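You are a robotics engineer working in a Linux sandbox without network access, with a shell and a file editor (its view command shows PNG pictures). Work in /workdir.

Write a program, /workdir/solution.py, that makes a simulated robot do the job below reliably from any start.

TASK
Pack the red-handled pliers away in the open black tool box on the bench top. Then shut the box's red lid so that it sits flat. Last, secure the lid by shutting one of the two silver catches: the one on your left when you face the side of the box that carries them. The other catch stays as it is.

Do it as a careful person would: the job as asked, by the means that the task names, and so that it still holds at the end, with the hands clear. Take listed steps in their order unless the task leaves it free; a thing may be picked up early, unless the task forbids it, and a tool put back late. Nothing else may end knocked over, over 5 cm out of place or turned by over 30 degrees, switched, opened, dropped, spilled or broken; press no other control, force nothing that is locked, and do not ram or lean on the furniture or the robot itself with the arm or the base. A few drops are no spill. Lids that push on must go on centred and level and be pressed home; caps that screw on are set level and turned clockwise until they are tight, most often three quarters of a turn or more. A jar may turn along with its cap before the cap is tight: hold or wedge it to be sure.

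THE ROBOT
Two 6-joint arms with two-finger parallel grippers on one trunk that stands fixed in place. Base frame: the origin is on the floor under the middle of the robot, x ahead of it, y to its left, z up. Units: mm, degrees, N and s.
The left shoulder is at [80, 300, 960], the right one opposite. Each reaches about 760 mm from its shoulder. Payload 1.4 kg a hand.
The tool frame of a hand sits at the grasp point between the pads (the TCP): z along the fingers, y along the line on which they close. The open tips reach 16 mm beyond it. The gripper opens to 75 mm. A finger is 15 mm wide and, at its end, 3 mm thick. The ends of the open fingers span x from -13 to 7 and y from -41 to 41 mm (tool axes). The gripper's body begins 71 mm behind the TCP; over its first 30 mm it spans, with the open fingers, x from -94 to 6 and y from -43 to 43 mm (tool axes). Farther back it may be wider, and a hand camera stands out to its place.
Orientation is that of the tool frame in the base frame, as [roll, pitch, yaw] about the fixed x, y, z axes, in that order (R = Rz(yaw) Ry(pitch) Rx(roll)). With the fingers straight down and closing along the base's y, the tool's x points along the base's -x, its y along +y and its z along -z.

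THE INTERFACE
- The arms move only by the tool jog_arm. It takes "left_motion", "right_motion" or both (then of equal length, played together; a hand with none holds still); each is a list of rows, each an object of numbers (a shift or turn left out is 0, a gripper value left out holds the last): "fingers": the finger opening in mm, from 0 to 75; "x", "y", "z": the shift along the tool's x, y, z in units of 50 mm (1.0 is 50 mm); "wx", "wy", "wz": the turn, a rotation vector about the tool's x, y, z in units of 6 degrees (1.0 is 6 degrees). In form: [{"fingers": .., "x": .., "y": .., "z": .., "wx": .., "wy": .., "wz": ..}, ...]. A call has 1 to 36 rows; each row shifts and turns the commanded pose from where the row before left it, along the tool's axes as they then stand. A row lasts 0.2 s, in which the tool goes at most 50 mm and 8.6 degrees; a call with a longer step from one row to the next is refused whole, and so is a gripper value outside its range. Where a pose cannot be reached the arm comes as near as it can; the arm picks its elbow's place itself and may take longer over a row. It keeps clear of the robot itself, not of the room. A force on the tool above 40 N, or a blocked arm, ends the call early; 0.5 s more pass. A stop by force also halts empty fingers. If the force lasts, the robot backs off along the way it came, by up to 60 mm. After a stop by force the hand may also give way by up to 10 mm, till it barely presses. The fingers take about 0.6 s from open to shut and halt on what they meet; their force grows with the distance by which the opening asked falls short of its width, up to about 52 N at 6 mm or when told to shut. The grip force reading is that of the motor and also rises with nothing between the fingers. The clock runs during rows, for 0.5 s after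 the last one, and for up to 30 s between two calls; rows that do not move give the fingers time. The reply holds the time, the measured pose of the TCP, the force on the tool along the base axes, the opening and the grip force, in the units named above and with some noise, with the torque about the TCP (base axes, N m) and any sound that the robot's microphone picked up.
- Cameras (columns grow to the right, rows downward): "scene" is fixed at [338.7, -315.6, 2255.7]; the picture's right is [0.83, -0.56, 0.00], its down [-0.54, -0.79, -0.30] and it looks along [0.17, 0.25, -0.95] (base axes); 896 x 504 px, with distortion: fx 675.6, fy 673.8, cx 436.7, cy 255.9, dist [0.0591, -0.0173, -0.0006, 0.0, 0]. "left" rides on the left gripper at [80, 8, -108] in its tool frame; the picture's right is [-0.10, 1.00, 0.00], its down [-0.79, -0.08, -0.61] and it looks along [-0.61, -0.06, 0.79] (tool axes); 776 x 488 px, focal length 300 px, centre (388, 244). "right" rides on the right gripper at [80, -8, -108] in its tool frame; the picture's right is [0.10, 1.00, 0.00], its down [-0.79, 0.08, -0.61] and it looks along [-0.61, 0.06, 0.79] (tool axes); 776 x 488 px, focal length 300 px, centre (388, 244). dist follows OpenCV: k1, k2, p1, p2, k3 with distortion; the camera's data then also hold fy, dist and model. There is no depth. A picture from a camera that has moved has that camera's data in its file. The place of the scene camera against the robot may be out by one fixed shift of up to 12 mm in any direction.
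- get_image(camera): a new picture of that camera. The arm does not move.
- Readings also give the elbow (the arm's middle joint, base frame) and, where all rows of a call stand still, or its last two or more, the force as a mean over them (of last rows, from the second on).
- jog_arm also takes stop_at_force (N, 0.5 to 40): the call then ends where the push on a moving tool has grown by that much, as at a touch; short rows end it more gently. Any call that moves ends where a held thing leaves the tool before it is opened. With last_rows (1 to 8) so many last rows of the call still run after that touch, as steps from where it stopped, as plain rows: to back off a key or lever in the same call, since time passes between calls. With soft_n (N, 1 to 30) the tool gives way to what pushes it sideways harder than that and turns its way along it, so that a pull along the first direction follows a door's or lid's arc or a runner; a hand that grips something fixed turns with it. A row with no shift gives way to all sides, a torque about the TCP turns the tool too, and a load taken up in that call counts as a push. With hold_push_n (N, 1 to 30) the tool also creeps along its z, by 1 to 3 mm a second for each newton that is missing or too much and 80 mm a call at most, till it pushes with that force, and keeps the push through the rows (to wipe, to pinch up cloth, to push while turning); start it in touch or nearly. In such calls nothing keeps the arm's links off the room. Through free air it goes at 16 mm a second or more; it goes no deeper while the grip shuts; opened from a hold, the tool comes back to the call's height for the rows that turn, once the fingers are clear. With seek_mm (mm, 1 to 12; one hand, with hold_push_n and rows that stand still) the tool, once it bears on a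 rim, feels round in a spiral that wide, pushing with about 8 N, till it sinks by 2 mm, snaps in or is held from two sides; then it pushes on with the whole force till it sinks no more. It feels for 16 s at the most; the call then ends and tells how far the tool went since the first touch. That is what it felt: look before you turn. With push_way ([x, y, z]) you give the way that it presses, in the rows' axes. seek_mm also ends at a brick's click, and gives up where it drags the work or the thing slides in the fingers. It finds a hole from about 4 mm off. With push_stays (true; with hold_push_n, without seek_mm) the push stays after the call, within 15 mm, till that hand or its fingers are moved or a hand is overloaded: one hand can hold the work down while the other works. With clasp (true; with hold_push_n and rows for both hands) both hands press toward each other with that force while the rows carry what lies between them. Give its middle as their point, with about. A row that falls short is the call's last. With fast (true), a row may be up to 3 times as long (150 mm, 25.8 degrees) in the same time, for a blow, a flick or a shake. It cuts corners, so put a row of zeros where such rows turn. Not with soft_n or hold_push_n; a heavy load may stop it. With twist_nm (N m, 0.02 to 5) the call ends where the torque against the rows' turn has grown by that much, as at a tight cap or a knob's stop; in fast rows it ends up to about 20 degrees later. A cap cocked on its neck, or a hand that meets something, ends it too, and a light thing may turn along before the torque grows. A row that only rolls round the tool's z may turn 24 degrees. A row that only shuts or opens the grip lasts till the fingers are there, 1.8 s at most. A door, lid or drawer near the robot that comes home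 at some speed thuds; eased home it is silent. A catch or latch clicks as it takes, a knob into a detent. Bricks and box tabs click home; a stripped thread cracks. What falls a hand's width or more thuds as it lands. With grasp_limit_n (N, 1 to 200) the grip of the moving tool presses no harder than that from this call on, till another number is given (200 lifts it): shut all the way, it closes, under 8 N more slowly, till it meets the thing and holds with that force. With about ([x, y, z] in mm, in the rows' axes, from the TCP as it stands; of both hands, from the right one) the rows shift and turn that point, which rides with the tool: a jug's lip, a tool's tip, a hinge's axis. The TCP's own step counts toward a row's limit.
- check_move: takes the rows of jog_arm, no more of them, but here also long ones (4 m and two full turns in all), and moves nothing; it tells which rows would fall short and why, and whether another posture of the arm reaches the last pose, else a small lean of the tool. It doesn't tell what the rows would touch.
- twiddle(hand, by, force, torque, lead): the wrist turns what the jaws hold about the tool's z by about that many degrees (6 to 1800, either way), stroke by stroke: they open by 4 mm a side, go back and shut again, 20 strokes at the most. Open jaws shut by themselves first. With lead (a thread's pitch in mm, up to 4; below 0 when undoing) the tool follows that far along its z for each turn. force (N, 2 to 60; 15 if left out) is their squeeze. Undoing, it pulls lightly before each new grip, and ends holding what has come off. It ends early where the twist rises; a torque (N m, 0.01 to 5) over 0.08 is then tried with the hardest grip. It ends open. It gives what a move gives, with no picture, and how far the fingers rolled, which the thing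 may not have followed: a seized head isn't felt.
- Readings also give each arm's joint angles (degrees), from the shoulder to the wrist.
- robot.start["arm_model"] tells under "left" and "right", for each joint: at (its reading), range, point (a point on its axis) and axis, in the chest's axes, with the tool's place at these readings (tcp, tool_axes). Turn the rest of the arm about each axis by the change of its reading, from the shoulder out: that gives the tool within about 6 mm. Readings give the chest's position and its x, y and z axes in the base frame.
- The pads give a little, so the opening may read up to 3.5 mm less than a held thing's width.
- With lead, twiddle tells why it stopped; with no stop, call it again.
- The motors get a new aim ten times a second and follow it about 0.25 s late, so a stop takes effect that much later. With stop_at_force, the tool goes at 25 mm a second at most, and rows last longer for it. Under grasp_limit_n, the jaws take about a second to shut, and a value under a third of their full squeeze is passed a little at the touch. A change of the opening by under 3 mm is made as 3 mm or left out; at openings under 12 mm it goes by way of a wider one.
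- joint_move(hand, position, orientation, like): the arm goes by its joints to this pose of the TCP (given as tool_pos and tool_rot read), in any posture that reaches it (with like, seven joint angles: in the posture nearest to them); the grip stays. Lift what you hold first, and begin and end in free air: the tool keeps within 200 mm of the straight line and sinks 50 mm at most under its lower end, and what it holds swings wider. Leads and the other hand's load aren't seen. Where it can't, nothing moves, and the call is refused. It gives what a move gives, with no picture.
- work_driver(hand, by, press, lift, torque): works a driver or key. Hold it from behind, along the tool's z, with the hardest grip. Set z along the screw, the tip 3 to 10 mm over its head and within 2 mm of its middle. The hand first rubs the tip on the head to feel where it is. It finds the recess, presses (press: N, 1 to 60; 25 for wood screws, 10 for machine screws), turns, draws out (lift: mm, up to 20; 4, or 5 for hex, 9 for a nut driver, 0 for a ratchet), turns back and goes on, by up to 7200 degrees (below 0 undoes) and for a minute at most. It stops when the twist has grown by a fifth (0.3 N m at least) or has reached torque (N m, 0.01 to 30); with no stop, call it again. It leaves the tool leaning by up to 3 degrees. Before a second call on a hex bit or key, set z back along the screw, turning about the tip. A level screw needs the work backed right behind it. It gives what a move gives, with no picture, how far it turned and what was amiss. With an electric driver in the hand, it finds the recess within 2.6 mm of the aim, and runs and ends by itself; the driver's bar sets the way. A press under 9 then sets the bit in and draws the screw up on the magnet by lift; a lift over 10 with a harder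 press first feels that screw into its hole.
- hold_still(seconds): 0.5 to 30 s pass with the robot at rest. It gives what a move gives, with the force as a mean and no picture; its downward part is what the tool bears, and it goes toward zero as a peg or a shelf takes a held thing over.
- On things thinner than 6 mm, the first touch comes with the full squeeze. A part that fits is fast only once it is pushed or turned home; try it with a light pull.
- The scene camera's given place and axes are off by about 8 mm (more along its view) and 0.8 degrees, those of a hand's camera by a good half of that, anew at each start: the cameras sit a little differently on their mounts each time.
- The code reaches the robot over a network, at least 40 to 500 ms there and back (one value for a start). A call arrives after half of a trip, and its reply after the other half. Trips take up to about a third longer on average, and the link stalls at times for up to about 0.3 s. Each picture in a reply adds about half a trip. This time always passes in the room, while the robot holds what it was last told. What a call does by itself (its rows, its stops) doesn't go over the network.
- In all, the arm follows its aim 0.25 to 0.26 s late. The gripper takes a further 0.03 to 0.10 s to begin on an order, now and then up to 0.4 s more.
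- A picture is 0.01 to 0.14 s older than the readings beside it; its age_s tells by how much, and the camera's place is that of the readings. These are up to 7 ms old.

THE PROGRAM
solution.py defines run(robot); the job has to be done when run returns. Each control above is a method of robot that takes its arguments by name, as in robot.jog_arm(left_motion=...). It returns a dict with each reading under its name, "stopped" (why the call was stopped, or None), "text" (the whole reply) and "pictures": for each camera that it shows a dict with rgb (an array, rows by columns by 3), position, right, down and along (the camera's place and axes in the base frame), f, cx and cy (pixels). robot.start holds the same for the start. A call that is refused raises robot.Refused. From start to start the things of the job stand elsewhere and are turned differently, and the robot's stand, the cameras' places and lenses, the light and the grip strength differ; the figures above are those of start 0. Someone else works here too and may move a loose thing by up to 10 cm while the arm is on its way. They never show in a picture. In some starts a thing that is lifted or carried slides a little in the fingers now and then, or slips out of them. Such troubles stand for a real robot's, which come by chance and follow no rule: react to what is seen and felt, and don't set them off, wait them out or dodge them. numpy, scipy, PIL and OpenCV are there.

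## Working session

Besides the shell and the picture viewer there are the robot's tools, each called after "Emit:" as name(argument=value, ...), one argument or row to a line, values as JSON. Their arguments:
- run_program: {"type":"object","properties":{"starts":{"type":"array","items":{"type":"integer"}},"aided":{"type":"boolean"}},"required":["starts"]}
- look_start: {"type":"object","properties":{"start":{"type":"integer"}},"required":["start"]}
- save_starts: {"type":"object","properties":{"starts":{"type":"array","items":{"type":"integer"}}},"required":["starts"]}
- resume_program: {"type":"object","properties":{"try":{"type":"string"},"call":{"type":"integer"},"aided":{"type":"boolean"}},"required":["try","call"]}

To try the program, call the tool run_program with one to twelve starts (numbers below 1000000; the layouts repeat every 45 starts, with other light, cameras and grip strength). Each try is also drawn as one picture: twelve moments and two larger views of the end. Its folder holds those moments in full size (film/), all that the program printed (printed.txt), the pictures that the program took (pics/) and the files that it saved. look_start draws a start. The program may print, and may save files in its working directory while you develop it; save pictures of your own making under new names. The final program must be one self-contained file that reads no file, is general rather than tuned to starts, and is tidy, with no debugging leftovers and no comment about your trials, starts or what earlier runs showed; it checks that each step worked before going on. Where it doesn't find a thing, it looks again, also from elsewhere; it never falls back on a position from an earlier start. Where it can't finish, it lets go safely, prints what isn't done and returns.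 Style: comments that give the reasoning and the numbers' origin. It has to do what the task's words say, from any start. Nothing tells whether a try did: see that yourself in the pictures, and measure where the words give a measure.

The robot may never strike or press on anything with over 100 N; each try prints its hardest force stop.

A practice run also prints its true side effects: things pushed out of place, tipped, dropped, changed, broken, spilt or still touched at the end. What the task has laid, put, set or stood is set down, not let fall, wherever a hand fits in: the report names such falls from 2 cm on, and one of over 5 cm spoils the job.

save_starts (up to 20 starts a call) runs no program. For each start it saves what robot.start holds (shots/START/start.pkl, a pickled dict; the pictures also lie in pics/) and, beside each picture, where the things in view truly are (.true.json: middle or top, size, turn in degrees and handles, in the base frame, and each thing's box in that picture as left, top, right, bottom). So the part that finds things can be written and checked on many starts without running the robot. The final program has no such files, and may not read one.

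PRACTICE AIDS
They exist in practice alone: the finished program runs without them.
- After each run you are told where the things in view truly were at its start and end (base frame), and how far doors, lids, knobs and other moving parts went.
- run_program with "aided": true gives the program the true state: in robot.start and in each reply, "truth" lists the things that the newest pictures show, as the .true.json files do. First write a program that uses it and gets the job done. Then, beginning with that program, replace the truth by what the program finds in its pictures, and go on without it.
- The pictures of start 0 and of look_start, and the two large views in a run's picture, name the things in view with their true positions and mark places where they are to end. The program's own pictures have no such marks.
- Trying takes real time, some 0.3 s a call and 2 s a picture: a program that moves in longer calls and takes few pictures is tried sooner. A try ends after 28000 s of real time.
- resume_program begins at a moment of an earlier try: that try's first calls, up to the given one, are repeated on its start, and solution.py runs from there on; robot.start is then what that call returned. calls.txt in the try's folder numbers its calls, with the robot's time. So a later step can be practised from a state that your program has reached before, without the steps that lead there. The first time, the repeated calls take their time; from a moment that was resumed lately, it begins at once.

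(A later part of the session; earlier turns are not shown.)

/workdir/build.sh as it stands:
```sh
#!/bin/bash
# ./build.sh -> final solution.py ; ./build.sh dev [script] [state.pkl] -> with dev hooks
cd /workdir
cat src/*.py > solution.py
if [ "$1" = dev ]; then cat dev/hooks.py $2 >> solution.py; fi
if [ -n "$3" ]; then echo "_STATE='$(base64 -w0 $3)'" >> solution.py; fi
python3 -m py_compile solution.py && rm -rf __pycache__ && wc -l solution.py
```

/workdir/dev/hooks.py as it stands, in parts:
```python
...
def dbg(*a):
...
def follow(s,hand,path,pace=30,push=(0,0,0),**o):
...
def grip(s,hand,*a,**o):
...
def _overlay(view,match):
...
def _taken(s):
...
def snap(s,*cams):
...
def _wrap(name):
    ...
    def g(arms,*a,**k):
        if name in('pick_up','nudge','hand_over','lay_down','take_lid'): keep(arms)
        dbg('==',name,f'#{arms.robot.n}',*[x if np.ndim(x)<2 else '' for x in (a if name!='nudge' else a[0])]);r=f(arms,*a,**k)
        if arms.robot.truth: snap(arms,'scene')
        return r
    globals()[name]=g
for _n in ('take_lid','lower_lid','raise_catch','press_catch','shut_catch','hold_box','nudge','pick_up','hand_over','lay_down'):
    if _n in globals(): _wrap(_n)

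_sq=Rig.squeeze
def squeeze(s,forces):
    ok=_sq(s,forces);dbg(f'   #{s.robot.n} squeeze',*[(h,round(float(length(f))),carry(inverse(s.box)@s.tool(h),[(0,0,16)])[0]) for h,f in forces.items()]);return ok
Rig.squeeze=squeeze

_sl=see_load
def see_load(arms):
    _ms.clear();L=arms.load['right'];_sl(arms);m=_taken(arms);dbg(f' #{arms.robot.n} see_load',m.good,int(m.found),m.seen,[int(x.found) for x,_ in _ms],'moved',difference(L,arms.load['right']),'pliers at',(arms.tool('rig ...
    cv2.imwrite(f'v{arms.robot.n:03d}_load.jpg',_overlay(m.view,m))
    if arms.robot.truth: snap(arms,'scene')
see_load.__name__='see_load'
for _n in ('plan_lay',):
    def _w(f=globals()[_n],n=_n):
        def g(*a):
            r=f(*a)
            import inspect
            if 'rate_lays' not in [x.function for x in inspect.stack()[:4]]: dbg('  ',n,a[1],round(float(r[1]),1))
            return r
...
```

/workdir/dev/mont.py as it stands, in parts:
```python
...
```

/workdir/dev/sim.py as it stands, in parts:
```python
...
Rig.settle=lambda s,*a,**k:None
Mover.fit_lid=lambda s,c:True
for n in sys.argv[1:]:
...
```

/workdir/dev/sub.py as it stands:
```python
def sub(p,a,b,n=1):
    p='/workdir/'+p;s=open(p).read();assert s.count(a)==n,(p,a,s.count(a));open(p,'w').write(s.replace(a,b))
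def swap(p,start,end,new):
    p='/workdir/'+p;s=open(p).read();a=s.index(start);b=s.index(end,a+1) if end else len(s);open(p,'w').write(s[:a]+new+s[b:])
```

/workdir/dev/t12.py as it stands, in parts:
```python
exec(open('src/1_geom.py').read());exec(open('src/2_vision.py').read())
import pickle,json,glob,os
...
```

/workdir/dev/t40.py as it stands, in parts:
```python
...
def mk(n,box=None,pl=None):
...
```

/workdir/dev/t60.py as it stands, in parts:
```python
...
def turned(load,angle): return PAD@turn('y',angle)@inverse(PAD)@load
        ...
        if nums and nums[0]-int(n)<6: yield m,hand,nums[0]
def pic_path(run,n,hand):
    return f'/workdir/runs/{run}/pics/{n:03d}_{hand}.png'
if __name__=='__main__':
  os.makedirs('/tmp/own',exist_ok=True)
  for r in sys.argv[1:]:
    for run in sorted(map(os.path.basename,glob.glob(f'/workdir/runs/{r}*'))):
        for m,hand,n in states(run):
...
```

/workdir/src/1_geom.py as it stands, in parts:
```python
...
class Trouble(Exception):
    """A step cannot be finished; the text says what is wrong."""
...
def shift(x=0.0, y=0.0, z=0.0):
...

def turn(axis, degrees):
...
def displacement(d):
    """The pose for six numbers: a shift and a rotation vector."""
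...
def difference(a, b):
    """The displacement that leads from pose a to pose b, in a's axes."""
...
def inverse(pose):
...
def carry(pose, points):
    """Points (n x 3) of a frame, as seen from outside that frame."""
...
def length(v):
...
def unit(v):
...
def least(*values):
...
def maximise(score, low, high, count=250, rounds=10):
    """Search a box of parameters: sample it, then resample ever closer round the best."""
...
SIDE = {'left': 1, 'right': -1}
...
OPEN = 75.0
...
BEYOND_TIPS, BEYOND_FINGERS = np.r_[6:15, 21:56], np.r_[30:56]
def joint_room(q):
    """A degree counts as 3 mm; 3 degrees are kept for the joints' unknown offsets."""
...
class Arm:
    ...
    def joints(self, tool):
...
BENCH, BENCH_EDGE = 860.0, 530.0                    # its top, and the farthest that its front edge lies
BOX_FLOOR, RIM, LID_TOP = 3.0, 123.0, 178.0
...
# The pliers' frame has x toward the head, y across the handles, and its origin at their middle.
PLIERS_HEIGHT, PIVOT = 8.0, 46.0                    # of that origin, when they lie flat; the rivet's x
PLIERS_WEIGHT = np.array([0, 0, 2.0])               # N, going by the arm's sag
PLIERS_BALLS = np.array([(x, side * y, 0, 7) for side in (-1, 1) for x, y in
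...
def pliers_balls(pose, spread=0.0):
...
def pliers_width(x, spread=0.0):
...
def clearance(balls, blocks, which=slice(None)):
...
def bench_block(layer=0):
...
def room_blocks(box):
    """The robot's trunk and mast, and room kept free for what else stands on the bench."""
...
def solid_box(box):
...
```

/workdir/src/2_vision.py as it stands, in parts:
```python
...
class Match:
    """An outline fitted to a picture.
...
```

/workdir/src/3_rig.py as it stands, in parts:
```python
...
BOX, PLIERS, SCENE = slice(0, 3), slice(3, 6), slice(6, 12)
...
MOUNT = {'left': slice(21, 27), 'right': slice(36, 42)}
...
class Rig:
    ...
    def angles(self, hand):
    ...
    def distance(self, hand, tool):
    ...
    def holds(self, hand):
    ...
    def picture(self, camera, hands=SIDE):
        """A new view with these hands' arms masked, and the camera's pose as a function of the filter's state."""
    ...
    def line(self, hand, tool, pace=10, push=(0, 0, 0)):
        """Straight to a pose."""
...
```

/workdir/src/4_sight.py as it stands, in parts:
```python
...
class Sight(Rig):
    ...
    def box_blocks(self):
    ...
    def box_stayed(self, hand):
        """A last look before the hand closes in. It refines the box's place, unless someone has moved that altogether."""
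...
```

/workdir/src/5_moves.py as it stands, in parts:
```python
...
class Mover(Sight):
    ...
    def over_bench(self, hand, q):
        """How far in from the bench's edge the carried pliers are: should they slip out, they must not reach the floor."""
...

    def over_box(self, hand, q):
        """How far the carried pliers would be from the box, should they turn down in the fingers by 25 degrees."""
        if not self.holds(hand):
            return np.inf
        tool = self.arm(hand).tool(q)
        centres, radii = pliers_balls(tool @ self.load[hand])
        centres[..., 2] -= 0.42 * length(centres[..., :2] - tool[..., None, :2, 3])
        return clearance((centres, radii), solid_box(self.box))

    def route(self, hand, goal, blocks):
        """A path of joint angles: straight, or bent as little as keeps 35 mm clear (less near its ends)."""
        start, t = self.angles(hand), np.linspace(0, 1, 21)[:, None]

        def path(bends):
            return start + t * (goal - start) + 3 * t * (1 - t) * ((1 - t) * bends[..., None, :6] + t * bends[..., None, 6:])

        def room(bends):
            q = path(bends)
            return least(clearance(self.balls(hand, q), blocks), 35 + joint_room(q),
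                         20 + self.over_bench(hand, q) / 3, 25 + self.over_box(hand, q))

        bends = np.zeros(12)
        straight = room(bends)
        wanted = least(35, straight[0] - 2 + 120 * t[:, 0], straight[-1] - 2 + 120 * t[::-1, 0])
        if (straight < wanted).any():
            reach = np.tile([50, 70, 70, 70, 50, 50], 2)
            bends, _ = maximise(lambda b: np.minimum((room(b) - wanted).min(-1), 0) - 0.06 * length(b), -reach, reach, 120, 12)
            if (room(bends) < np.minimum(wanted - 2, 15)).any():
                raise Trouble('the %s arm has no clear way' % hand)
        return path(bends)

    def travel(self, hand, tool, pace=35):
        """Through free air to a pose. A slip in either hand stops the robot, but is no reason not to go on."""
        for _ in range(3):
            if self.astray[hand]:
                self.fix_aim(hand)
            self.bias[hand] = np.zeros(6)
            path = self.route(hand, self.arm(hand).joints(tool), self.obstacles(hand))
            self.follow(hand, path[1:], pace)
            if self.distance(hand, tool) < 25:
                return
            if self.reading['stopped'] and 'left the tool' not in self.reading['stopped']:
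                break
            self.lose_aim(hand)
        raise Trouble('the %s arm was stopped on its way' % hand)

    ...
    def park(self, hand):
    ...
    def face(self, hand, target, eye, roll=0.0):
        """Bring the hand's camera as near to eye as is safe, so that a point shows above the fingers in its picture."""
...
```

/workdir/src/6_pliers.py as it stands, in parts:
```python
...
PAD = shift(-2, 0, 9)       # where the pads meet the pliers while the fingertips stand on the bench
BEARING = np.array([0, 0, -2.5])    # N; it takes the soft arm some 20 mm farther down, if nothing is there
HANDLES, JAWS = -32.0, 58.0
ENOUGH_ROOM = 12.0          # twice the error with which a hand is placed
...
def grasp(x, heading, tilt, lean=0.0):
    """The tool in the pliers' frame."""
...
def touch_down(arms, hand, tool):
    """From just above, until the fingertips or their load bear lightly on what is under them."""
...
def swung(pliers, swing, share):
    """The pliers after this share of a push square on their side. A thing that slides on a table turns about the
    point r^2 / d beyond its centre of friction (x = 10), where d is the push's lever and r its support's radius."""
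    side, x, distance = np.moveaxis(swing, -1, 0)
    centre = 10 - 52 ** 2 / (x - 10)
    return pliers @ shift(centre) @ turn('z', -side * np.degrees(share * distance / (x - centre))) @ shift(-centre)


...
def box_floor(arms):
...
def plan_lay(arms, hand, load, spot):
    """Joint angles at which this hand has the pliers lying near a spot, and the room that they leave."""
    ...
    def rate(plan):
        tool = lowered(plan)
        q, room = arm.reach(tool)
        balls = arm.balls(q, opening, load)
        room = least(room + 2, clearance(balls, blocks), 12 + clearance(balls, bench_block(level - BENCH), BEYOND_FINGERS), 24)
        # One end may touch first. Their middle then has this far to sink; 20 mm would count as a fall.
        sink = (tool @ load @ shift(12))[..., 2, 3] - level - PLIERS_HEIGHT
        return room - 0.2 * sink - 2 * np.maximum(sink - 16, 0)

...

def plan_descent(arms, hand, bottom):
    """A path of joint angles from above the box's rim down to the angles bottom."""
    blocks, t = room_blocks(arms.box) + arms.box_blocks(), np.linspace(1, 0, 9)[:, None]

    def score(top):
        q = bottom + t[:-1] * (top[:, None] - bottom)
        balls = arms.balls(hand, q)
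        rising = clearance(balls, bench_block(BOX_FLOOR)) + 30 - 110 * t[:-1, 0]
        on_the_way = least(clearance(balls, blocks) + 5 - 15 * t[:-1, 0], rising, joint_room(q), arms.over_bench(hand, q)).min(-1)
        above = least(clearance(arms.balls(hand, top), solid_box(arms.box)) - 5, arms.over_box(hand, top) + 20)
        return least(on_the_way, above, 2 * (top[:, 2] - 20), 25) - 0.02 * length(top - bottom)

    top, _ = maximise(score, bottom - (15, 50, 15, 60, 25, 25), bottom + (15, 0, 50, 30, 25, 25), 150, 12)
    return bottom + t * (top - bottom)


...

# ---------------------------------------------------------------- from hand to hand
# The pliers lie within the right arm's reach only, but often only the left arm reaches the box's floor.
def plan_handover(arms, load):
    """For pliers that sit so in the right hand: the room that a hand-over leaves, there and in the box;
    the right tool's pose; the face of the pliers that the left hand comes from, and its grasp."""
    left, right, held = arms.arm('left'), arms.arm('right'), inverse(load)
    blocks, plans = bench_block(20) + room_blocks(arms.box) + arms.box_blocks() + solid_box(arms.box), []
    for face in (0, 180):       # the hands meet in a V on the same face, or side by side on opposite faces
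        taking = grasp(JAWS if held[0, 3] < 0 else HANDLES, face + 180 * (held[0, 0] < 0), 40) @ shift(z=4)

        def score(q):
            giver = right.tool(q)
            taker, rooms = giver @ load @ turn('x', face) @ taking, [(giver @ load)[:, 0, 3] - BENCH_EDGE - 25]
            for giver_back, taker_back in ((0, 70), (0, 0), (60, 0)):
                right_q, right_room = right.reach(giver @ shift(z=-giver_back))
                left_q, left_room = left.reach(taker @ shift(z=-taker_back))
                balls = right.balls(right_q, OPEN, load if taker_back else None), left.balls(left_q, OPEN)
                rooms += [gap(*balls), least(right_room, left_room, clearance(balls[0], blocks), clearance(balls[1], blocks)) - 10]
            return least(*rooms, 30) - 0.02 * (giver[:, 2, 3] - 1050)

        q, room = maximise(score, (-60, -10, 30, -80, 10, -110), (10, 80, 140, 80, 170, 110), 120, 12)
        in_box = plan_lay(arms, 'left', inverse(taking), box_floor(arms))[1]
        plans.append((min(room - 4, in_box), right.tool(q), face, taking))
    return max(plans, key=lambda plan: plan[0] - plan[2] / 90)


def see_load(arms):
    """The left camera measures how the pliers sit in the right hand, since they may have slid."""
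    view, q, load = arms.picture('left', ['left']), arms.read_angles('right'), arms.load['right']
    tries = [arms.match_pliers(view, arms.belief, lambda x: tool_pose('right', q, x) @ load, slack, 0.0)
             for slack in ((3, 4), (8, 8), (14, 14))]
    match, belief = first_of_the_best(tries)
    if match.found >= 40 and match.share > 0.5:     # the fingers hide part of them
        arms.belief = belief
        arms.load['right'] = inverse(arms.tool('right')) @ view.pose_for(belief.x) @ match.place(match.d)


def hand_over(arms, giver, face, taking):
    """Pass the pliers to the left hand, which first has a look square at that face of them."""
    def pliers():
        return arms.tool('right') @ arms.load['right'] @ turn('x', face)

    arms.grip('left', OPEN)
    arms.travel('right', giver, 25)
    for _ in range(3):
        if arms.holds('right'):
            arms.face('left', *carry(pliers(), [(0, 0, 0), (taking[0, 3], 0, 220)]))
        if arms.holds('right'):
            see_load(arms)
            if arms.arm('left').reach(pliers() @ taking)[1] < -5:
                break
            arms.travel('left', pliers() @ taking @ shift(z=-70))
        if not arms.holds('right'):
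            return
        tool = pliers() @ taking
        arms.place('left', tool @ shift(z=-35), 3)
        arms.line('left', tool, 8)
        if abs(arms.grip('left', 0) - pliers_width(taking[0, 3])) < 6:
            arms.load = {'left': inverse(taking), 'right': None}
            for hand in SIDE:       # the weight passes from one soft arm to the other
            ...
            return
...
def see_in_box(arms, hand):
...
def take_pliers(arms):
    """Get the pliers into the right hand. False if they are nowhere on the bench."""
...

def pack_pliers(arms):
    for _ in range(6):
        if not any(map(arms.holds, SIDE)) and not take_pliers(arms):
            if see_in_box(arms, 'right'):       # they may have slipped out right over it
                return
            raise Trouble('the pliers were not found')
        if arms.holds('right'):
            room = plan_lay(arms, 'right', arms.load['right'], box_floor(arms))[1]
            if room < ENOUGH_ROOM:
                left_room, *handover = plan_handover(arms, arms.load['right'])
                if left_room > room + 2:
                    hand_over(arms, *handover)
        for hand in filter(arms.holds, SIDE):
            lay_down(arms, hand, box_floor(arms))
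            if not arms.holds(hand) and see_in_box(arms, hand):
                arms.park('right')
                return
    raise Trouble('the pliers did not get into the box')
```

```bash
cd /workdir && python3 - <<'EOF'
exec(open('dev/sub.py').read())
swap('dev/t60.py',"def pic_path","if __name__",'''def pic_path(run,n,hand):
    calls=[int(l.split()[0]) for l in open(f'/workdir/runs/{run}/calls.txt') if 'get_image' in l]
    pics=[p for p in sorted(glob.glob(f'/workdir/runs/{run}/pics/*.png')) if '/000_' not in p]
    p=pics[calls.index(n)] if len(pics)==len(calls) and n in calls else 'none'
    return p if hand in p else 'none'
''')
EOF
(python3 dev/t60.py 038 040 > /tmp/a.txt 2>&1 &) ; python3 dev/t60.py 042; sleep 25; cat /tmp/a.txt
```

```text
042_start45 35 right x 58 away best 0 13 25 pivot [ 0.2 -1.9  1.3] pad at [57.7  0.1  0.4]  |  20:13/79 40:12/75 0:13/25 0.7
042_start46 60 left x 55 away best 40 15 28 pivot [  0.5 -24.8  -4.9] pad at [54.5 -0.4 -8.8]  |  0:7/24 -20:1/26 0:7/24 0.8
042_start48 58 left x 55 away best 40 67 83 pivot [ -0.1 -73.4  -0. ] pad at [58.6 -0.1 10.4]  |  60:59/77 80:54/78 0:0/23 0.7
042_start48 65 left x 55 away best 60 58 72 pivot [  0.5 -86.3  -0.8] pad at [58.4 -0.1  7.5]  |  80:48/70 100:42/71 0:0/22 0.8
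042_start48 73 left x 55 away best 60 48 58 pivot [  0.  -92.2  -0.5] pad at [64.5 -0.2 12.7]  |  80:36/56 100:35/56 0:0/22 0.8
042_start48 80 left x 55 away best 100 24 43 pivot [   1.9 -110.6   -1.6] pad at [66.9  0.2  3.5]  |  60:10/78 40:9/78 0:0/22 0.7
042_start49 47 right x -46 away best 0 35 77 pivot [1.4 2.9 2.3] pad at [-44.9  -0.6   2.2]  |  -20:28/80 20:21/75 0:35/77 1.1
042_start50 54 left x 55 away best 40 15 22 pivot [ -0.  -23.4  -2.9] pad at [54.7 -0.2 -9.3]  |  0:9/25 -20:0/24 0:9/25 0.7
042_start51 67 left x -29 away best -20 39 78 pivot [-0.4 -2.8 -0.7] pad at [-27.8   0.3  -1. ]  |  0:38/78 -40:37/78 0:38/78 1.1
042_start52 74 left x -29 away best -20 48 80 pivot [ 0.1 -4.   0.1] pad at [-27.7   0.1   3.6]  |  0:47/80 -40:46/79 0:47/80 1.1
042_start56 46 right x 58 away best 0 16 29 pivot [ 0.1 -1.5 -1.4] pad at [58.3 -0.1  1. ]  |  40:16/34 20:13/27 0:16/29 0.7
042_start60 37 right x 58 away best 60 35 59 pivot [  0.7 -67.8  -0.3] pad at [57.8  0.1  5.1]  |  100:31/48 80:25/62 0:0/25 0.7
042_start60 50 right x 58 away best 40 61 86 pivot [  1.5 -73.9  -5.4] pad at [66.3  0.1 10.4]  |  60:54/84 80:43/80 0:0/22 0.7
042_start70 69 left x 55 away best 0 14 25 pivot [0.1 1.5 1.2] pad at [55.6  0.1 -3. ]  |  40:13/36 -20:7/22 0:14/25 0.7
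038_start0 56 left x -29 away best 0 30 69 pivot [-1.3 -0.3 -1.5] pad at [-30.9   0.6  -5.1]  |  -20:20/75 20:5/62 0:30/69 1.1
038_start11 60 left x -29 away best 0 48 78 pivot [ 1.6 -0.6 -0. ] pad at [-28.9  -0.1   0.4]  |  -20:42/78 40:12/65 0:48/78 1.2
038_start17 68 left x 55 away best -20 18 24 pivot [-0.7  0.2 -0.4] pad at [54.2 -0.1  4.3]  |  0:18/25 20:10/25 0:18/25 0.7
038_start19 62 left x -35 toward best -20 11 63 pivot [-0.2 17.9 -0.9] pad at [-36.   -0.5  -2.5]  |  20:11/77 0:9/67 0:9/67 1.1
038_start2 69 right x -46 away best -20 39 79 pivot [ 0.  -0.8  0.1] pad at [-49.2   0.3   4.2]  |  0:38/79 20:24/74 0:38/79 1.1
038_start20 85 right x -46 away best 0 41 78 pivot [-2.1  0.2  0.9] pad at [-46.2   0.    5.6]  |  -20:39/78 20:15/88 0:41/78 1.1
038_start24 49 right x 58 away best -20 28 40 pivot [0.3 3.  2.6] pad at [56.1  0.4  6.4]  |  0:23/38 20:16/35 0:23/38 0.6
038_start3 67 left x 55 away best 0 17 22 pivot [-0.1 -2.2 -1.6] pad at [55.1 -0.1 -1.5]  |  -20:12/23 40:10/17 0:17/22 0.7
038_start4 60 right x -46 away best 0 32 78 pivot [1.3 1.6 1. ] pad at [-45.4  -0.5   3.5]  |  -20:29/80 40:17/69 0:32/78 1.1
038_start6 61 left x -35 toward best 40 31 68 pivot [  1.5 -37.   -1.4] pad at [-33.9   0.8   0.7]  |  20:33/90 -20:25/69 0:23/69 1.1
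038_start9 35 right x -46 toward best 0 30 64 pivot [-1.9 -5.5  2.5] pad at [-45.4   0.2   1.8]  |  -20:20/66 40:19/61 0:30/64 1.1
040_start45 55 right x -26 toward best 20 27 73 pivot [ -1.5 -16.1  -0.1] pad at [-25.1   0.2  -9.5]  |  -20:26/73 0:21/70 0:21/70 1.1
040_start47 46 right x -26 away best 0 40 81 pivot [-0.5 -1.  -0.3] pad at [-28.9   0.1   5.7]  |  -20:39/81 20:35/81 0:40/81 1.1
040_start56 64 left x -29 away best 20 24 67 pivot [-0.1  9.   0.4] pad at [-28.9  -0.   -4.4]  |  0:21/70 -20:10/74 0:21/70 1.1
040_start59 78 left x -29 away best 0 23 76 pivot [0.3 0.5 0. ] pad at [-30.    0.3  -3.3]  |  -20:17/74 20:15/63 0:23/76 1.1
040_start60 44 right x 58 away best 20 34 89 pivot [  0.  -30.8  -2.5] pad at [58.3 -0.1  5.2]  |  40:25/71 60:23/70 0:0/24 0.7
040_start60 54 right x 58 away best 40 23 66 pivot [  0.2 -30.2  -1.6] pad at [58.3 -0.1 -2.8]  |  60:20/60 100:3/59 0:0/24 0.7
040_start60 61 right x 58 away best 20 28 56 pivot [ -0.1 -23.5  -1.2] pad at [58.1 -0.   3.3]  |  40:21/46 100:2/56 0:0/23 0.7
040_start60 72 right x 58 away best 40 18 41 pivot [ -0.  -26.3  -0.4] pad at [57.7 -0.  -3.9]  |  100:1/59 0:0/24 0:0/24 0.7
040_start60 80 right x 58 away best 20 50 87 pivot [  0.1 -33.5  -2. ] pad at [62.2 -0.   6.4]  |  40:34/75 60:31/71 0:0/24 0.7
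040_start65 36 right x -46 away best 0 36 78 pivot [0.3 0.8 0.1] pad at [-45.    0.1   4.5]  |  -20:32/81 20:25/71 0:36/78 1.1
040_start66 50 left x -35 toward best 20 13 59 pivot [  0.  -19.1   0.6] pad at [-34.7   0.   -3.6]  |  -20:12/66 0:10/64 0:10/64 1.1
040_start69 65 right x 58 away best 0 14 25 pivot [ 0.1 -2.1 -2.7] pad at [58.  -0.1  0.7]  |  -20:11/24 40:14/61 0:14/25 0.7
040_start70 50 left x 55 away best 0 5 22 pivot [0.  0.6 0.6] pad at [55.5  0.  -3.2]  |  20:5/22 -20:3/30 0:5/22 0.8
040_start73 53 right x -46 away best 0 50 77 pivot [-0.3  0.3 -0.9] pad at [-47.2   0.1   4.6]  |  -20:50/77 20:48/77 0:50/77 1.2
```

```bash
cd /tmp/own && python3 /workdir/dev/mont.py /tmp/m.png 4 0.6 042_start45_35.jpg 042_start46_60.jpg 042_start48_58.jpg 042_start49_47.jpg 042_start51_67.jpg 038_start19_62.jpg 038_start6_61.jpg 038_start9_35.jpg 040_start45_55.jpg 040_start59_78.jpg 040_start60_54.jpg 040_start66_50.jpg
```

```text
(no output)
```

View /tmp/m.png

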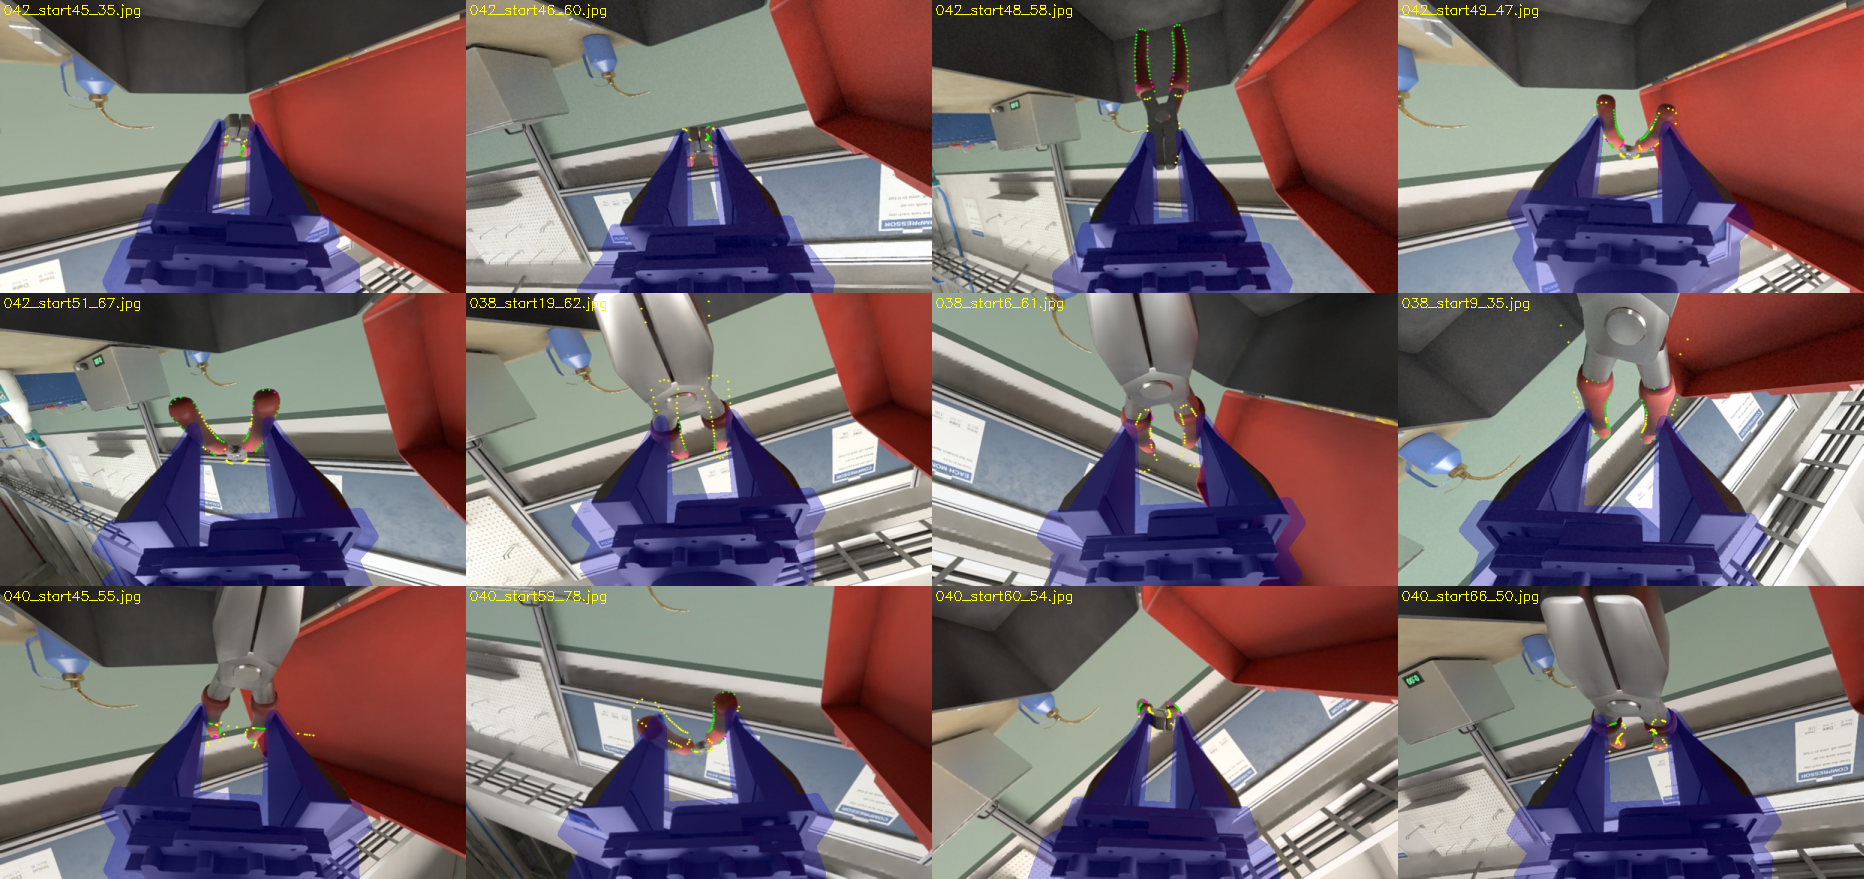

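```bash
cd /workdir && cp -r src old/src_042 && python3 - <<'EOF'
exec(open('dev/sub.py').read())
swap('src/5_moves.py',"    def over_box(","    def travel(",'''    def over_box(self, hand, q):
        """How far the carried pliers would be from the box, should they swing down in the fingers."""
        if not self.holds(hand):
            return np.inf
        tool = self.arm(hand).tool(q)
        (centres, radii), grip = pliers_balls(tool @ self.load[hand]), tool[..., None, :3, 3]
        ways = [unit(unit(centres - grip) - (0, 0, down)) for down in (0.6, 1.5, 9)]
        return least(*[clearance((grip + length(centres - grip)[..., None] * way, radii), solid_box(self.box)) for way in ways])

    def route(self, hand, goal, blocks):
        """A path of joint angles: straight, or bent as little as keeps 35 mm clear (less near its ends)."""
        start, t = self.angles(hand), np.linspace(0, 1, 21)[:, None]

        def path(bends):
            return start + t * (goal - start) + 3 * t * (1 - t) * ((1 - t) * bends[..., None, :6] + t * bends[..., None, 6:])

        def rooms(bends):
            q = path(bends)
            return np.stack(np.broadcast_arrays(least(clearance(self.balls(hand, q), blocks), 35 + joint_room(q)),
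                                                20 + self.over_bench(hand, q) / 3, 25 + self.over_box(hand, q)), -1)

        def score(bends):       # the arm's own clearance counts most
            return np.minimum((rooms(bends) - wanted).min(-2), 0) @ (1, 0.7, 0.3) - 0.06 * length(bends)

        bends = np.zeros(12)
        straight = rooms(bends)
        wanted = least(35, straight[0] - 2 + 120 * t, straight[-1] - 2 + 120 * t[::-1])
        if (straight < wanted).any():
            reach = np.tile([50, 70, 70, 70, 50, 50], 2)
            bends, _ = maximise(score, -reach, reach, 120, 12)
            if (rooms(bends) < np.minimum(wanted - 2, 15))[:, :2].any():
                raise Trouble('the %s arm has no clear way' % hand)
        return path(bends)

''')
swap('src/6_pliers.py',"def plan_descent(","# ---------------------------------------------------------------- from hand to hand",'''def turned(load, angle):
    """The pliers' pose in the tool's frame, after they have swung between the pads by this angle."""
    return PAD @ turn('y', angle) @ inverse(PAD) @ load


def see_swing(arms, hand):
    """Whether the pliers have swung round in the fingers, and if so their new pose there, from that hand's own camera.

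    It sees them end-on as long as they sit as they were taken, but broadside when they hang."""
    view, camera = arms.picture(hand, [hand]), arms.mount[hand] @ displacement(arms.belief.x[MOUNT[hand]])

    def match(angle):
        start = inverse(PAD) @ turned(arms.load[hand], angle)
        return Match(view, pliers_outline, lambda d: inverse(camera) @ PAD @ displacement(d * (6, 1, 6, 3, 7, 3)) @ start,
                     lambda d, points: points, 6, 3, [])

    best = max((match(side * angle) for angle in range(20, 121, 20) for side in (-1, 1)), key=lambda m: m.found * m.share)
    if best.found < 16 + 1.5 * match(0).found:
        return False
    arms.load[hand] = camera @ best.place(best.d)
    return True


def plan_landing(arms, hand, spot):
    """A path of joint angles from the pliers' first touch until they lie near a spot, and the room that it leaves.

    Pliers that hang are stood on their low end, and the hand then goes round that end till they lie flat."""
    arm, load, blocks = arms.arm(hand), arms.load[hand], room_blocks(arms.box) + arms.box_blocks()
    bottom, room = plan_lay(arms, hand, load, spot)
    plans, shares = [(bottom[None], room)], np.linspace(1, 0.15, 6)
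    end = shift(80 * np.sign(PLIERS_CENTRE - inverse(load)[0, 3]))
    x, _, z = (load @ end - load)[:3, 3]
    slant = np.degrees(np.arctan2(z, -x)) % 360     # 45 with that end ahead of the hand, 220 with it under the camera
    for swing in (slant - 45, slant - 220) if 55 < slant < 200 and room < ENOUGH_ROOM else ():
        flat = turned(load, -swing)
        bottom, room = plan_lay(arms, hand, flat, spot)
        last, loads = arm.tool(bottom) @ flat, turned(flat, swing * shares)
        rest = np.r_[(last @ end)[:2, 3], spot[2, 3] + PLIERS_HEIGHT]

        def arc(plan):          # the hand may pitch meanwhile, and the end may skid out by so many mm
            tools = arm.tool(bottom) @ turn('y', plan[..., :1] * shares)
            place = rest - (plan[..., 1:] * shares)[..., None] * unit((last @ end - last)[:3, 3])
            return shift(*np.moveaxis(place - (tools @ loads @ end)[..., :3, 3], -1, 0)) @ tools

        def rate(plan):
            q, reach = arm.reach(arc(plan))
            balls = arm.balls(q, arms.opening(hand), loads)
            rooms = least(reach + 2, clearance(balls, blocks), 12 + clearance(balls, bench_block(spot[2, 3] - BENCH), BEYOND_FINGERS))
            steep = np.abs(swing + plan[:, 0])
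            return least(rooms.min(-1), room, 16, 85 - steep) - steep * (0.05 + 0.001 * plan[:, 1])

        plan, merit = maximise(rate, (-50, 0), (50, 80), 60)
        plans.append((np.vstack([arm.joints(arc(plan)), bottom]), merit))
    return max(plans, key=lambda plan: plan[1])


def plan_descent(arms, hand, bottom):
    """A path of joint angles from high above the box's rim down toward the angles bottom."""
    blocks, t = room_blocks(arms.box) + arms.box_blocks(), np.linspace(1, 0.06, 11)[:, None]

    def score(top):
        q = bottom + t * (top[:, None] - bottom)
        balls = arms.balls(hand, q)
        rising = clearance(balls, bench_block(BOX_FLOOR)) + 30 - 110 * t[:, 0]
        on_the_way = least(clearance(balls, blocks) + 5 - 15 * t[:, 0], rising, joint_room(q), arms.over_bench(hand, q)).min(-1)
        room = least(on_the_way, clearance(arms.balls(hand, top), solid_box(arms.box)) - 5, 2 * (top[:, 2] - 20), 25)
        return room + 0.1 * np.minimum(arms.over_box(hand, top) - 10, 0) - 0.02 * length(top - bottom)

    top, _ = maximise(score, bottom - (15, 60, 15, 60, 25, 25), bottom + (15, 0, 50, 30, 25, 25), 150, 12)
    return bottom + t * (top - bottom)


def lay_down(arms, hand, spot):
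    """Set the pliers down near a spot, unless the last look shows that this has to be planned anew."""
    landing = plan_landing(arms, hand, spot)[0]
    box, tools = arms.box, arms.arm(hand).tool(np.vstack([plan_descent(arms, hand, landing[0]), landing]))
    arms.travel(hand, tools[0], 25)
    if not arms.holds(hand) or see_swing(arms, hand) or not arms.box_stayed(hand):
        return
    tools = arms.box @ inverse(box) @ tools
    path, opening = arms.arm(hand).joints(tools), min(arms.opening(hand) + 18, OPEN)
    arms.place(hand, tools[0], 4)
    for stage in np.array_split(np.arange(1, len(path) - 1), len(path) // 3):
        arms.follow(hand, path[stage], 12)
        if not arms.holds(hand) or arms.distance(hand, tools[stage[-1]]) > 30:      # held up by something
            break
    if arms.holds(hand) and arms.distance(hand, tools[-1]) < 70:
        touch_down(arms, hand, tools[-1])
        # In a slack grip the pliers turn and sink till they lie flat, however they have slid on the way.
        arms.grip(hand, 0, 2)
        arms.line(hand, tools[-1], 8, BEARING / 2 - PLIERS_WEIGHT)
        if arms.distance(hand, tools[-1]) < 25:
            arms.load[hand] = None
        arms.grip(hand, 0 if arms.holds(hand) else opening)
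    reached = min(length(path - arms.angles(hand)).argmin(), len(path) - 2)
    arms.follow(hand, path[reached::-1], 12)
    if arms.holds(hand) and not see_swing(arms, hand):
        raise Trouble('the hand does not get down far enough to let go')


def put_back(arms, hand):
    """To start over or to give up: onto the bench in front of the catches, which both arms reach."""
    for _ in range(3):
        if arms.holds(hand):
            lay_down(arms, hand, shift(620, arms.box[1, 3] - 270, BENCH))


''')
sub('src/6_pliers.py',"face + 180 * (held[0, 0] < 0), 40)","face + 180 * (held[0, 0] < 2 * held[0, 2]), 40)")
sub('src/6_pliers.py','''    if match.found >= 40 and match.share > 0.5:     # the fingers hide part of them
        arms.belief = belief
        arms.load['right'] = inverse(arms.tool('right')) @ view.pose_for(belief.x) @ match.place(match.d)
''','''    if match.found < 40 or match.share < 0.5:       # the fingers hide part of them
        return False
    arms.belief = belief
    arms.load['right'] = inverse(arms.tool('right')) @ view.pose_for(belief.x) @ match.place(match.d)
    return True
''')
swap('src/6_pliers.py',"def hand_over(","        tool = pliers() @ taking\n",'''def hand_over(arms, giver, face, taking):
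    """Pass the pliers to the left hand, which first has a look square at that face of them."""
    def pliers():
        return arms.tool('right') @ arms.load['right'] @ turn('x', face)

    arms.grip('left', OPEN)
    arms.travel('right', giver, 25)
    for eye in ((taking[0, 3], 0, 220), (0, 0, 260), (taking[0, 3], 0, 200)):
        if arms.holds('right'):
            arms.face('left', *carry(pliers(), [(0, 0, 0), eye]))
        if not arms.holds('right') or see_swing(arms, 'right'):
            arms.park('left')
            return
        if not see_load(arms):
            continue
        if arms.arm('left').reach(pliers() @ taking)[1] < -5:
            break
        arms.travel('left', pliers() @ taking @ shift(z=-70))
        if not arms.holds('right'):
            return
''')
swap('src/6_pliers.py',"def pack_pliers(",None,'''def pack_pliers(arms):
    for _ in range(12):
        if not any(map(arms.holds, SIDE)) and not take_pliers(arms):
            if see_in_box(arms, 'right'):       # they may have slipped out right over it
                return
            raise Trouble('the pliers were not found')
        hand = next(filter(arms.holds, SIDE))
        room, left_room = plan_landing(arms, hand, box_floor(arms))[1], -np.inf
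        if hand == 'right' and room < ENOUGH_ROOM:
            left_room, *handover = plan_handover(arms, arms.load[hand])
        if max(room, left_room) < -4:
            put_back(arms, hand)
        elif left_room > room + 2:
            hand_over(arms, *handover)
        else:
            lay_down(arms, hand, box_floor(arms))
            if not arms.holds(hand) and see_in_box(arms, hand):
                arms.park('right')
                return
    raise Trouble('the pliers did not get into the box')
''')
sub('src/1_geom.py',"PLIERS_HEIGHT, PIVOT = 8.0, 46.0                    # of that origin, when they lie flat; the rivet's x\n",
"PLIERS_HEIGHT = 8.0                                 # of that origin, when they lie flat\nPIVOT, PLIERS_CENTRE = 46.0, 10.0                   # the x of the rivet, and of their centre of mass\n")
sub('src/6_pliers.py',"point r^2 / d beyond its centre of friction (x = 10), where","point r^2 / d beyond its centre of mass, where")
sub('src/6_pliers.py',"centre = 10 - 52 ** 2 / (x - 10)","centre = PLIERS_CENTRE - 52 ** 2 / (x - PLIERS_CENTRE)")
sub('src/6_pliers.py',"(tool @ load @ shift(12))","(tool @ load @ shift(PLIERS_CENTRE))")
sub('dev/hooks.py',"_sl(arms);m=_taken(arms)","ok=_sl(arms);m=_taken(arms)")
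sub('dev/hooks.py',"    if arms.robot.truth: snap(arms,'scene')\nsee_load.__name__","""    if arms.robot.truth: snap(arms,'scene')
    return ok
_ss=see_swing
def see_swing(arms,hand):
    L=arms.load[hand];ms=[];M0=Match.__init__
    def mi(s,*a): M0(s,*a);ms.append(s)
    Match.__init__=mi
    try: ok=_ss(arms,hand)
    finally: Match.__init__=M0
    b=max(ms[:-1],key=lambda m:m.found*m.share);dbg(f' #{arms.robot.n} see_swing',hand,ok,'best',int(b.found),b.seen,'as is',int(ms[-1].found),ms[-1].seen,'moved',difference(inverse(L)@PAD,inverse(arms.load[hand])@PAD))
    cv2.imwrite(f'v{arms.robot.n:03d}_swing.jpg',_overlay(b.view,b if ok else ms[-1]));return ok
see_load.__name__""")
sub('dev/hooks.py',"for _n in ('plan_lay',):","for _n in ('plan_landing',):")
sub('dev/hooks.py',"dbg('  ',n,a[1],round(float(r[1]),1))","dbg('  ',n,a[1],round(float(r[1]),1),'points',len(r[0]))")
EOF
cat dev/t54.py; cat dev/t42.py
```

```text
__name__='x';exec(open('/workdir/dev/t40.py').read())
for n in map(int,sys.argv[1:]):
    m=mk(n)
    L=[plan_lay(m,'left',inverse(grasp(x,h,40)@shift(z=4)),box_floor(m))[1] for x in (JAWS,HANDLES) for h in (0,180)]
    R=[plan_lay(m,'right',inverse(grasp(x,h,38)),box_floor(m))[1] for x in (JAWS,-46) for h in (0,180)]
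    H=[]
    for x in (JAWS,-46):
        for h in (0,180):
            m.load['right']=inverse(grasp(x,h,38));r,_,face,t=plan_handover(m,m.load['right']);H.append(f'{r:.0f}/f{face}')
    print(n,m.belief.x[BOX].astype(int),'left J0 J180 H0 H180',np.round(L),'right',np.round(R),'hand',H,flush=True)
__name__='x';exec(open('/workdir/dev/t40.py').read())
rng=np.random.default_rng(int(sys.argv[1]));N=int(sys.argv[2])
for i in range(N):
    n=int(rng.integers(30));th=things(n);box=truebox(th)+rng.normal(size=3)*(8,15,4)
    while 1:
        # as the layouts: beside the catches
        pl=np.array([rng.uniform(578,762),rng.uniform(-445,-70),rng.uniform(-180,180)])
        m=mk(n,box,pl);m.clutter[:]=False;c=pliers_balls(m.pliers)
        d=(inverse(m.box)@m.pliers)[1,3]
        if clearance(c,solid_box(m.box))>35 and -470<d<-215: break
    print(n,m.belief.x[BOX].astype(int),m.belief.x[PLIERS].astype(int),policy(m),flush=True)
```

```bash
cd /workdir && python3 - <<'EOF'
exec(open('dev/sub.py').read())
sub('src/6_pliers.py',"""            steep = np.abs(swing + plan[:, 0])
            return least(rooms.min(-1), room, 16, 85 - steep)""","""            steep = np.sign(swing) * (swing + plan[:, 0])
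            return least(rooms.min(-1), room, 16, 2 * steep, 2 * (88 - steep))""")
EOF
sed -n 1,30p dev/t40.py; cat > dev/t61.py <<'EOF'
__name__='x';exec(open('/workdir/dev/t40.py').read())
def hard(m,hand,path):
    b=m.balls(hand,path);return clearance(b,room_blocks(m.box)+m.box_blocks()).min()
for n in map(int,sys.argv[1:]):
    m=mk(n);out=[]
    hand='left' if m.belief.x[BOX][1]>30 else 'right'
    for x,h,sw in ((JAWS,180,0),(JAWS,180,30),(JAWS,180,70),(JAWS,180,95),(HANDLES,0,70),(HANDLES,180,0),(HANDLES,180,-50)):
        m.load={'left':None,'right':None};m.load[hand]=turned(inverse(grasp(x,h,40)),sw);m.reading[hand+'_width']=float(pliers_width(x));t0=time.time()
        for spot in (box_floor(m),shift(620,m.box[1,3]-270,BENCH)):
            L,r=plan_landing(m,hand,spot);D=plan_descent(m,hand,L[0]);T=m.arm(hand).tool(L[0])@m.load[hand]
            out.append(f"{x:.0f}/{h}/{sw}: r={r:.0f} n={len(L)} steep={np.degrees(np.arcsin(abs(T[2,0]))):.0f} hard={hard(m,hand,D):.0f} top={m.arm(hand).tool(D[0])[2,3]:.0f} ob={m.over_box(hand,D[0]):.0f}" if spot[2,3]>861 else f"  bench r={r:.0f} n={len(L)} t={time.time()-t0:.1f}\n")
    print(n,hand,m.belief.x[BOX].astype(int),'\n',*out,flush=True)
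EOF
(python3 dev/t61.py 3 19 > /tmp/a.txt 2>&1 &) ; python3 dev/t61.py 15 0; sleep 8; cat /tmp/a.txt
```

```text
# offline policy test: nudges -> grasp -> lay
exec(open('/workdir/dev/base.py').read())
def mk(n,box=None,pl=None):
    m=Mover(Fake(n));th=things(n)
    m.belief.x[BOX]=truebox(th) if box is None else box;m.belief.x[PLIERS]=truepliers(th) if pl is None else pl;m.box_known=True
    for h in SIDE:
        T=resting(h);m.reading[h+'_tool_pos']=T[:3,3];m.reading[h+'_tool_rot']=Rotation.from_matrix(T[:3,:3]).as_euler('xyz',degrees=True)
    for t in th:
        if 'clamp' in t['name'] and 'centre' in t: m.clutter|=length(CELLS[...,:2]-t['centre'][:2])<44
    return m
def policy(m):
    out=[];cost=rate_lays(m)
    for it in range(8):
        room,merit=rate_grasps(m,m.pliers,m.spread,cost)
        sw=plan_swing(m,cost,merit.max()) if room.max()<ENOUGH_ROOM else None
        if not sw: break
        a=swung(m.pliers,sw[0],1);m.belief.x[PLIERS]=(*a[:2,3],np.degrees(np.arctan2(a[1,0],a[0,0])))
        out.append(f'[{room.max():.0f}] sw{sw[0].astype(int).tolist()}{sw[1].astype(int).tolist()}')
    g=GRASPS[merit.argmax()];out.append(f'grasp{g.astype(int).tolist()} r={room[merit.argmax()]:.0f}')
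    m.load['right']=inverse(grasp(*g[:3]));t=time.time();r=plan_lay(m,'right',m.load['right'],box_floor(m))[1];t1=time.time()
    out.append(f'R={r:.0f}')
    if r<ENOUGH_ROOM:
        l,giver,face,taking=plan_handover(m,m.load['right']);out.append(f'L={l:.0f} f{face} at{giver[:3,3].astype(int).tolist()} ({t1-t:.1f},{time.time()-t1:.1f}s)')
    return ' '.join(out)
if __name__=='__main__':
  for n in map(int,sys.argv[1:]):
    m=mk(n);print(n,m.belief.x[BOX].astype(int),m.belief.x[PLIERS].astype(int),policy(m),flush=True)
15 right [710  -2   0] 
 58/180/0: r=17 n=1 steep=4 hard=21 top=1270 ob=133   bench r=24 n=1 t=1.3
 58/180/30: r=15 n=1 steep=12 hard=25 top=1270 ob=132   bench r=22 n=1 t=1.3
 58/180/70: r=-3 n=7 steep=30 hard=21 top=1464 ob=339   bench r=15 n=7 t=2.1
 58/180/95: r=-5 n=7 steep=40 hard=21 top=1365 ob=232   bench r=14 n=7 t=2.2
 -32/0/70: r=-5 n=7 steep=32 hard=14 top=1498 ob=400   bench r=15 n=7 t=2.1
 -32/180/0: r=19 n=1 steep=12 hard=22 top=1104 ob=11   bench r=24 n=1 t=1.3
 -32/180/-50: r=4 n=7 steep=51 hard=21 top=1465 ob=380   bench r=14 n=7 t=2.0

0 right [677 -30   4] 
 58/180/0: r=23 n=1 steep=5 hard=26 top=1147 ob=11   bench r=24 n=1 t=1.2
 58/180/30: r=15 n=1 steep=13 hard=31 top=1149 ob=11   bench r=22 n=1 t=1.2
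 58/180/70: r=14 n=7 steep=32 hard=23 top=1147 ob=11   bench r=14 n=7 t=1.9
 58/180/95: r=13 n=7 steep=50 hard=22 top=1144 ob=10   bench r=14 n=7 t=2.1
 -32/0/70: r=14 n=7 steep=36 hard=26 top=1126 ob=18   bench r=14 n=7 t=2.1
 -32/180/0: r=23 n=1 steep=5 hard=26 top=1105 ob=11   bench r=24 n=1 t=1.3
 -32/180/-50: r=11 n=7 steep=81 hard=21 top=1176 ob=75   bench r=14 n=7 t=2.0

3 left [668 122 -11] 
 58/180/0: r=24 n=1 steep=0 hard=33 top=1146 ob=10   bench r=23 n=1 t=1.3
 58/180/30: r=15 n=1 steep=13 hard=23 top=1149 ob=12   bench r=22 n=1 t=1.2
 58/180/70: r=14 n=7 steep=33 hard=23 top=1147 ob=10   bench r=14 n=7 t=2.0
 58/180/95: r=14 n=7 steep=50 hard=22 top=1145 ob=11   bench r=14 n=7 t=2.1
 -32/0/70: r=14 n=7 steep=36 hard=26 top=1125 ob=17   bench r=14 n=7 t=2.0
 -32/180/0: r=24 n=1 steep=0 hard=34 top=1103 ob=10   bench r=24 n=1 t=1.2
 -32/180/-50: r=12 n=7 steep=79 hard=21 top=1180 ob=80   bench r=13 n=7 t=2.0

19 left [682 130  21] 
 58/180/0: r=18 n=1 steep=10 hard=22 top=1171 ob=35   bench r=23 n=1 t=1.2
 58/180/30: r=15 n=1 steep=12 hard=23 top=1148 ob=10   bench r=22 n=1 t=1.2
 58/180/70: r=9 n=7 steep=39 hard=24 top=1147 ob=10   bench r=15 n=7 t=1.9
 58/180/95: r=8 n=7 steep=49 hard=21 top=1346 ob=212   bench r=14 n=7 t=2.0
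 -32/0/70: r=10 n=7 steep=39 hard=21 top=1119 ob=10   bench r=15 n=7 t=2.0
 -32/180/0: r=19 n=1 steep=14 hard=23 top=1104 ob=10   bench r=23 n=1 t=1.2
 -32/180/-50: r=9 n=7 steep=60 hard=21 top=1183 ob=82   bench r=14 n=7 t=2.0
```

```bash
cd /workdir && python3 - <<'EOF'
exec(open('dev/sub.py').read())
sub('src/6_pliers.py',"return room + 0.1 * np.minimum(arms.over_box(hand, top) - 10, 0) - 0.02 * length(top - bottom)","return room + 0.2 * np.minimum(arms.over_box(hand, top) - 10, 0) - 0.15 * length(top - bottom)")
EOF
(python3 dev/t61.py 19 > /tmp/a.txt 2>&1 &) ; python3 dev/t61.py 15; sleep 2; cat /tmp/a.txt; ./build.sh dev; sed -i 's/^Mover.fit_lid=lambda s,c:True/Mover.fit_lid=lambda s,c:True\nsee_load=lambda a:True/' dev/sim.py; timeout 500 python3 dev/sim.py 15 3; grep -h "TROUBLE\|^==\|swing" /tmp/dry/dbg.txt | cut -c1-120 | head -30
```

```text
15 right [710  -2   0] 
 58/180/0: r=17 n=1 steep=4 hard=20 top=1192 ob=56   bench r=24 n=1 t=1.2
 58/180/30: r=15 n=1 steep=12 hard=25 top=1168 ob=31   bench r=22 n=1 t=1.2
 58/180/70: r=-3 n=7 steep=30 hard=20 top=1501 ob=388   bench r=15 n=7 t=1.9
 58/180/95: r=-5 n=7 steep=40 hard=21 top=1364 ob=230   bench r=14 n=7 t=2.0
 -32/0/70: r=-5 n=7 steep=32 hard=13 top=1503 ob=413   bench r=15 n=7 t=1.9
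 -32/180/0: r=19 n=1 steep=12 hard=22 top=1106 ob=12   bench r=24 n=1 t=1.2
 -32/180/-50: r=4 n=7 steep=51 hard=21 top=1470 ob=388   bench r=14 n=7 t=1.9

19 left [682 130  21] 
 58/180/0: r=18 n=1 steep=10 hard=21 top=1147 ob=11   bench r=23 n=1 t=1.2
 58/180/30: r=15 n=1 steep=12 hard=23 top=1148 ob=10   bench r=22 n=1 t=1.2
 58/180/70: r=9 n=7 steep=39 hard=24 top=1147 ob=10   bench r=15 n=7 t=1.9
 58/180/95: r=8 n=7 steep=49 hard=21 top=1356 ob=222   bench r=14 n=7 t=2.0
 -32/0/70: r=10 n=7 steep=39 hard=21 top=1119 ob=10   bench r=15 n=7 t=1.9
 -32/180/0: r=19 n=1 steep=14 hard=23 top=1104 ob=11   bench r=23 n=1 t=1.2
 -32/180/-50: r=9 n=7 steep=60 hard=21 top=1173 ob=72   bench r=14 n=7 t=1.9

1917 solution.py
15 dry ok 16.9
3 dry ok 23.1
== pick_up #9 [ 58. 180.  38.  10.]
== lay_down #19 right 
 #21 see_swing right False best 0 25 as is 0 26 moved [ 0.  0.  0. -0. -0.  0.]
== take_lid #40
== lower_lid #49 [-49.8  -0.   -0. ]
== shut_catch #57
== hold_box #57
== raise_catch #64 [77.4 72.3 71.6 71.4 87.8]
== press_catch #71 [77.4 72.3 71.6 71.4 87.8]
== pick_up #9 [-46.   0.  38.   0.]
== hand_over #19  0 
 #23 see_swing right False best 0 79 as is 0 75 moved [ 0.  0. -0.  0. -0.  0.]
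== lay_down #34 left 
 #36 see_swing left False best 0 23 as is 0 23 moved [ 0. -0.  0. -0.  0. -0.]
== take_lid #54
== lower_lid #63 [-49.8  -0.   -0. ]
== shut_catch #71
== hold_box #71
== raise_catch #78 [77.2 84.9 26.3 84.6 92.7]
== press_catch #85 [77.2 84.9 26.3 84.6 92.7]
```

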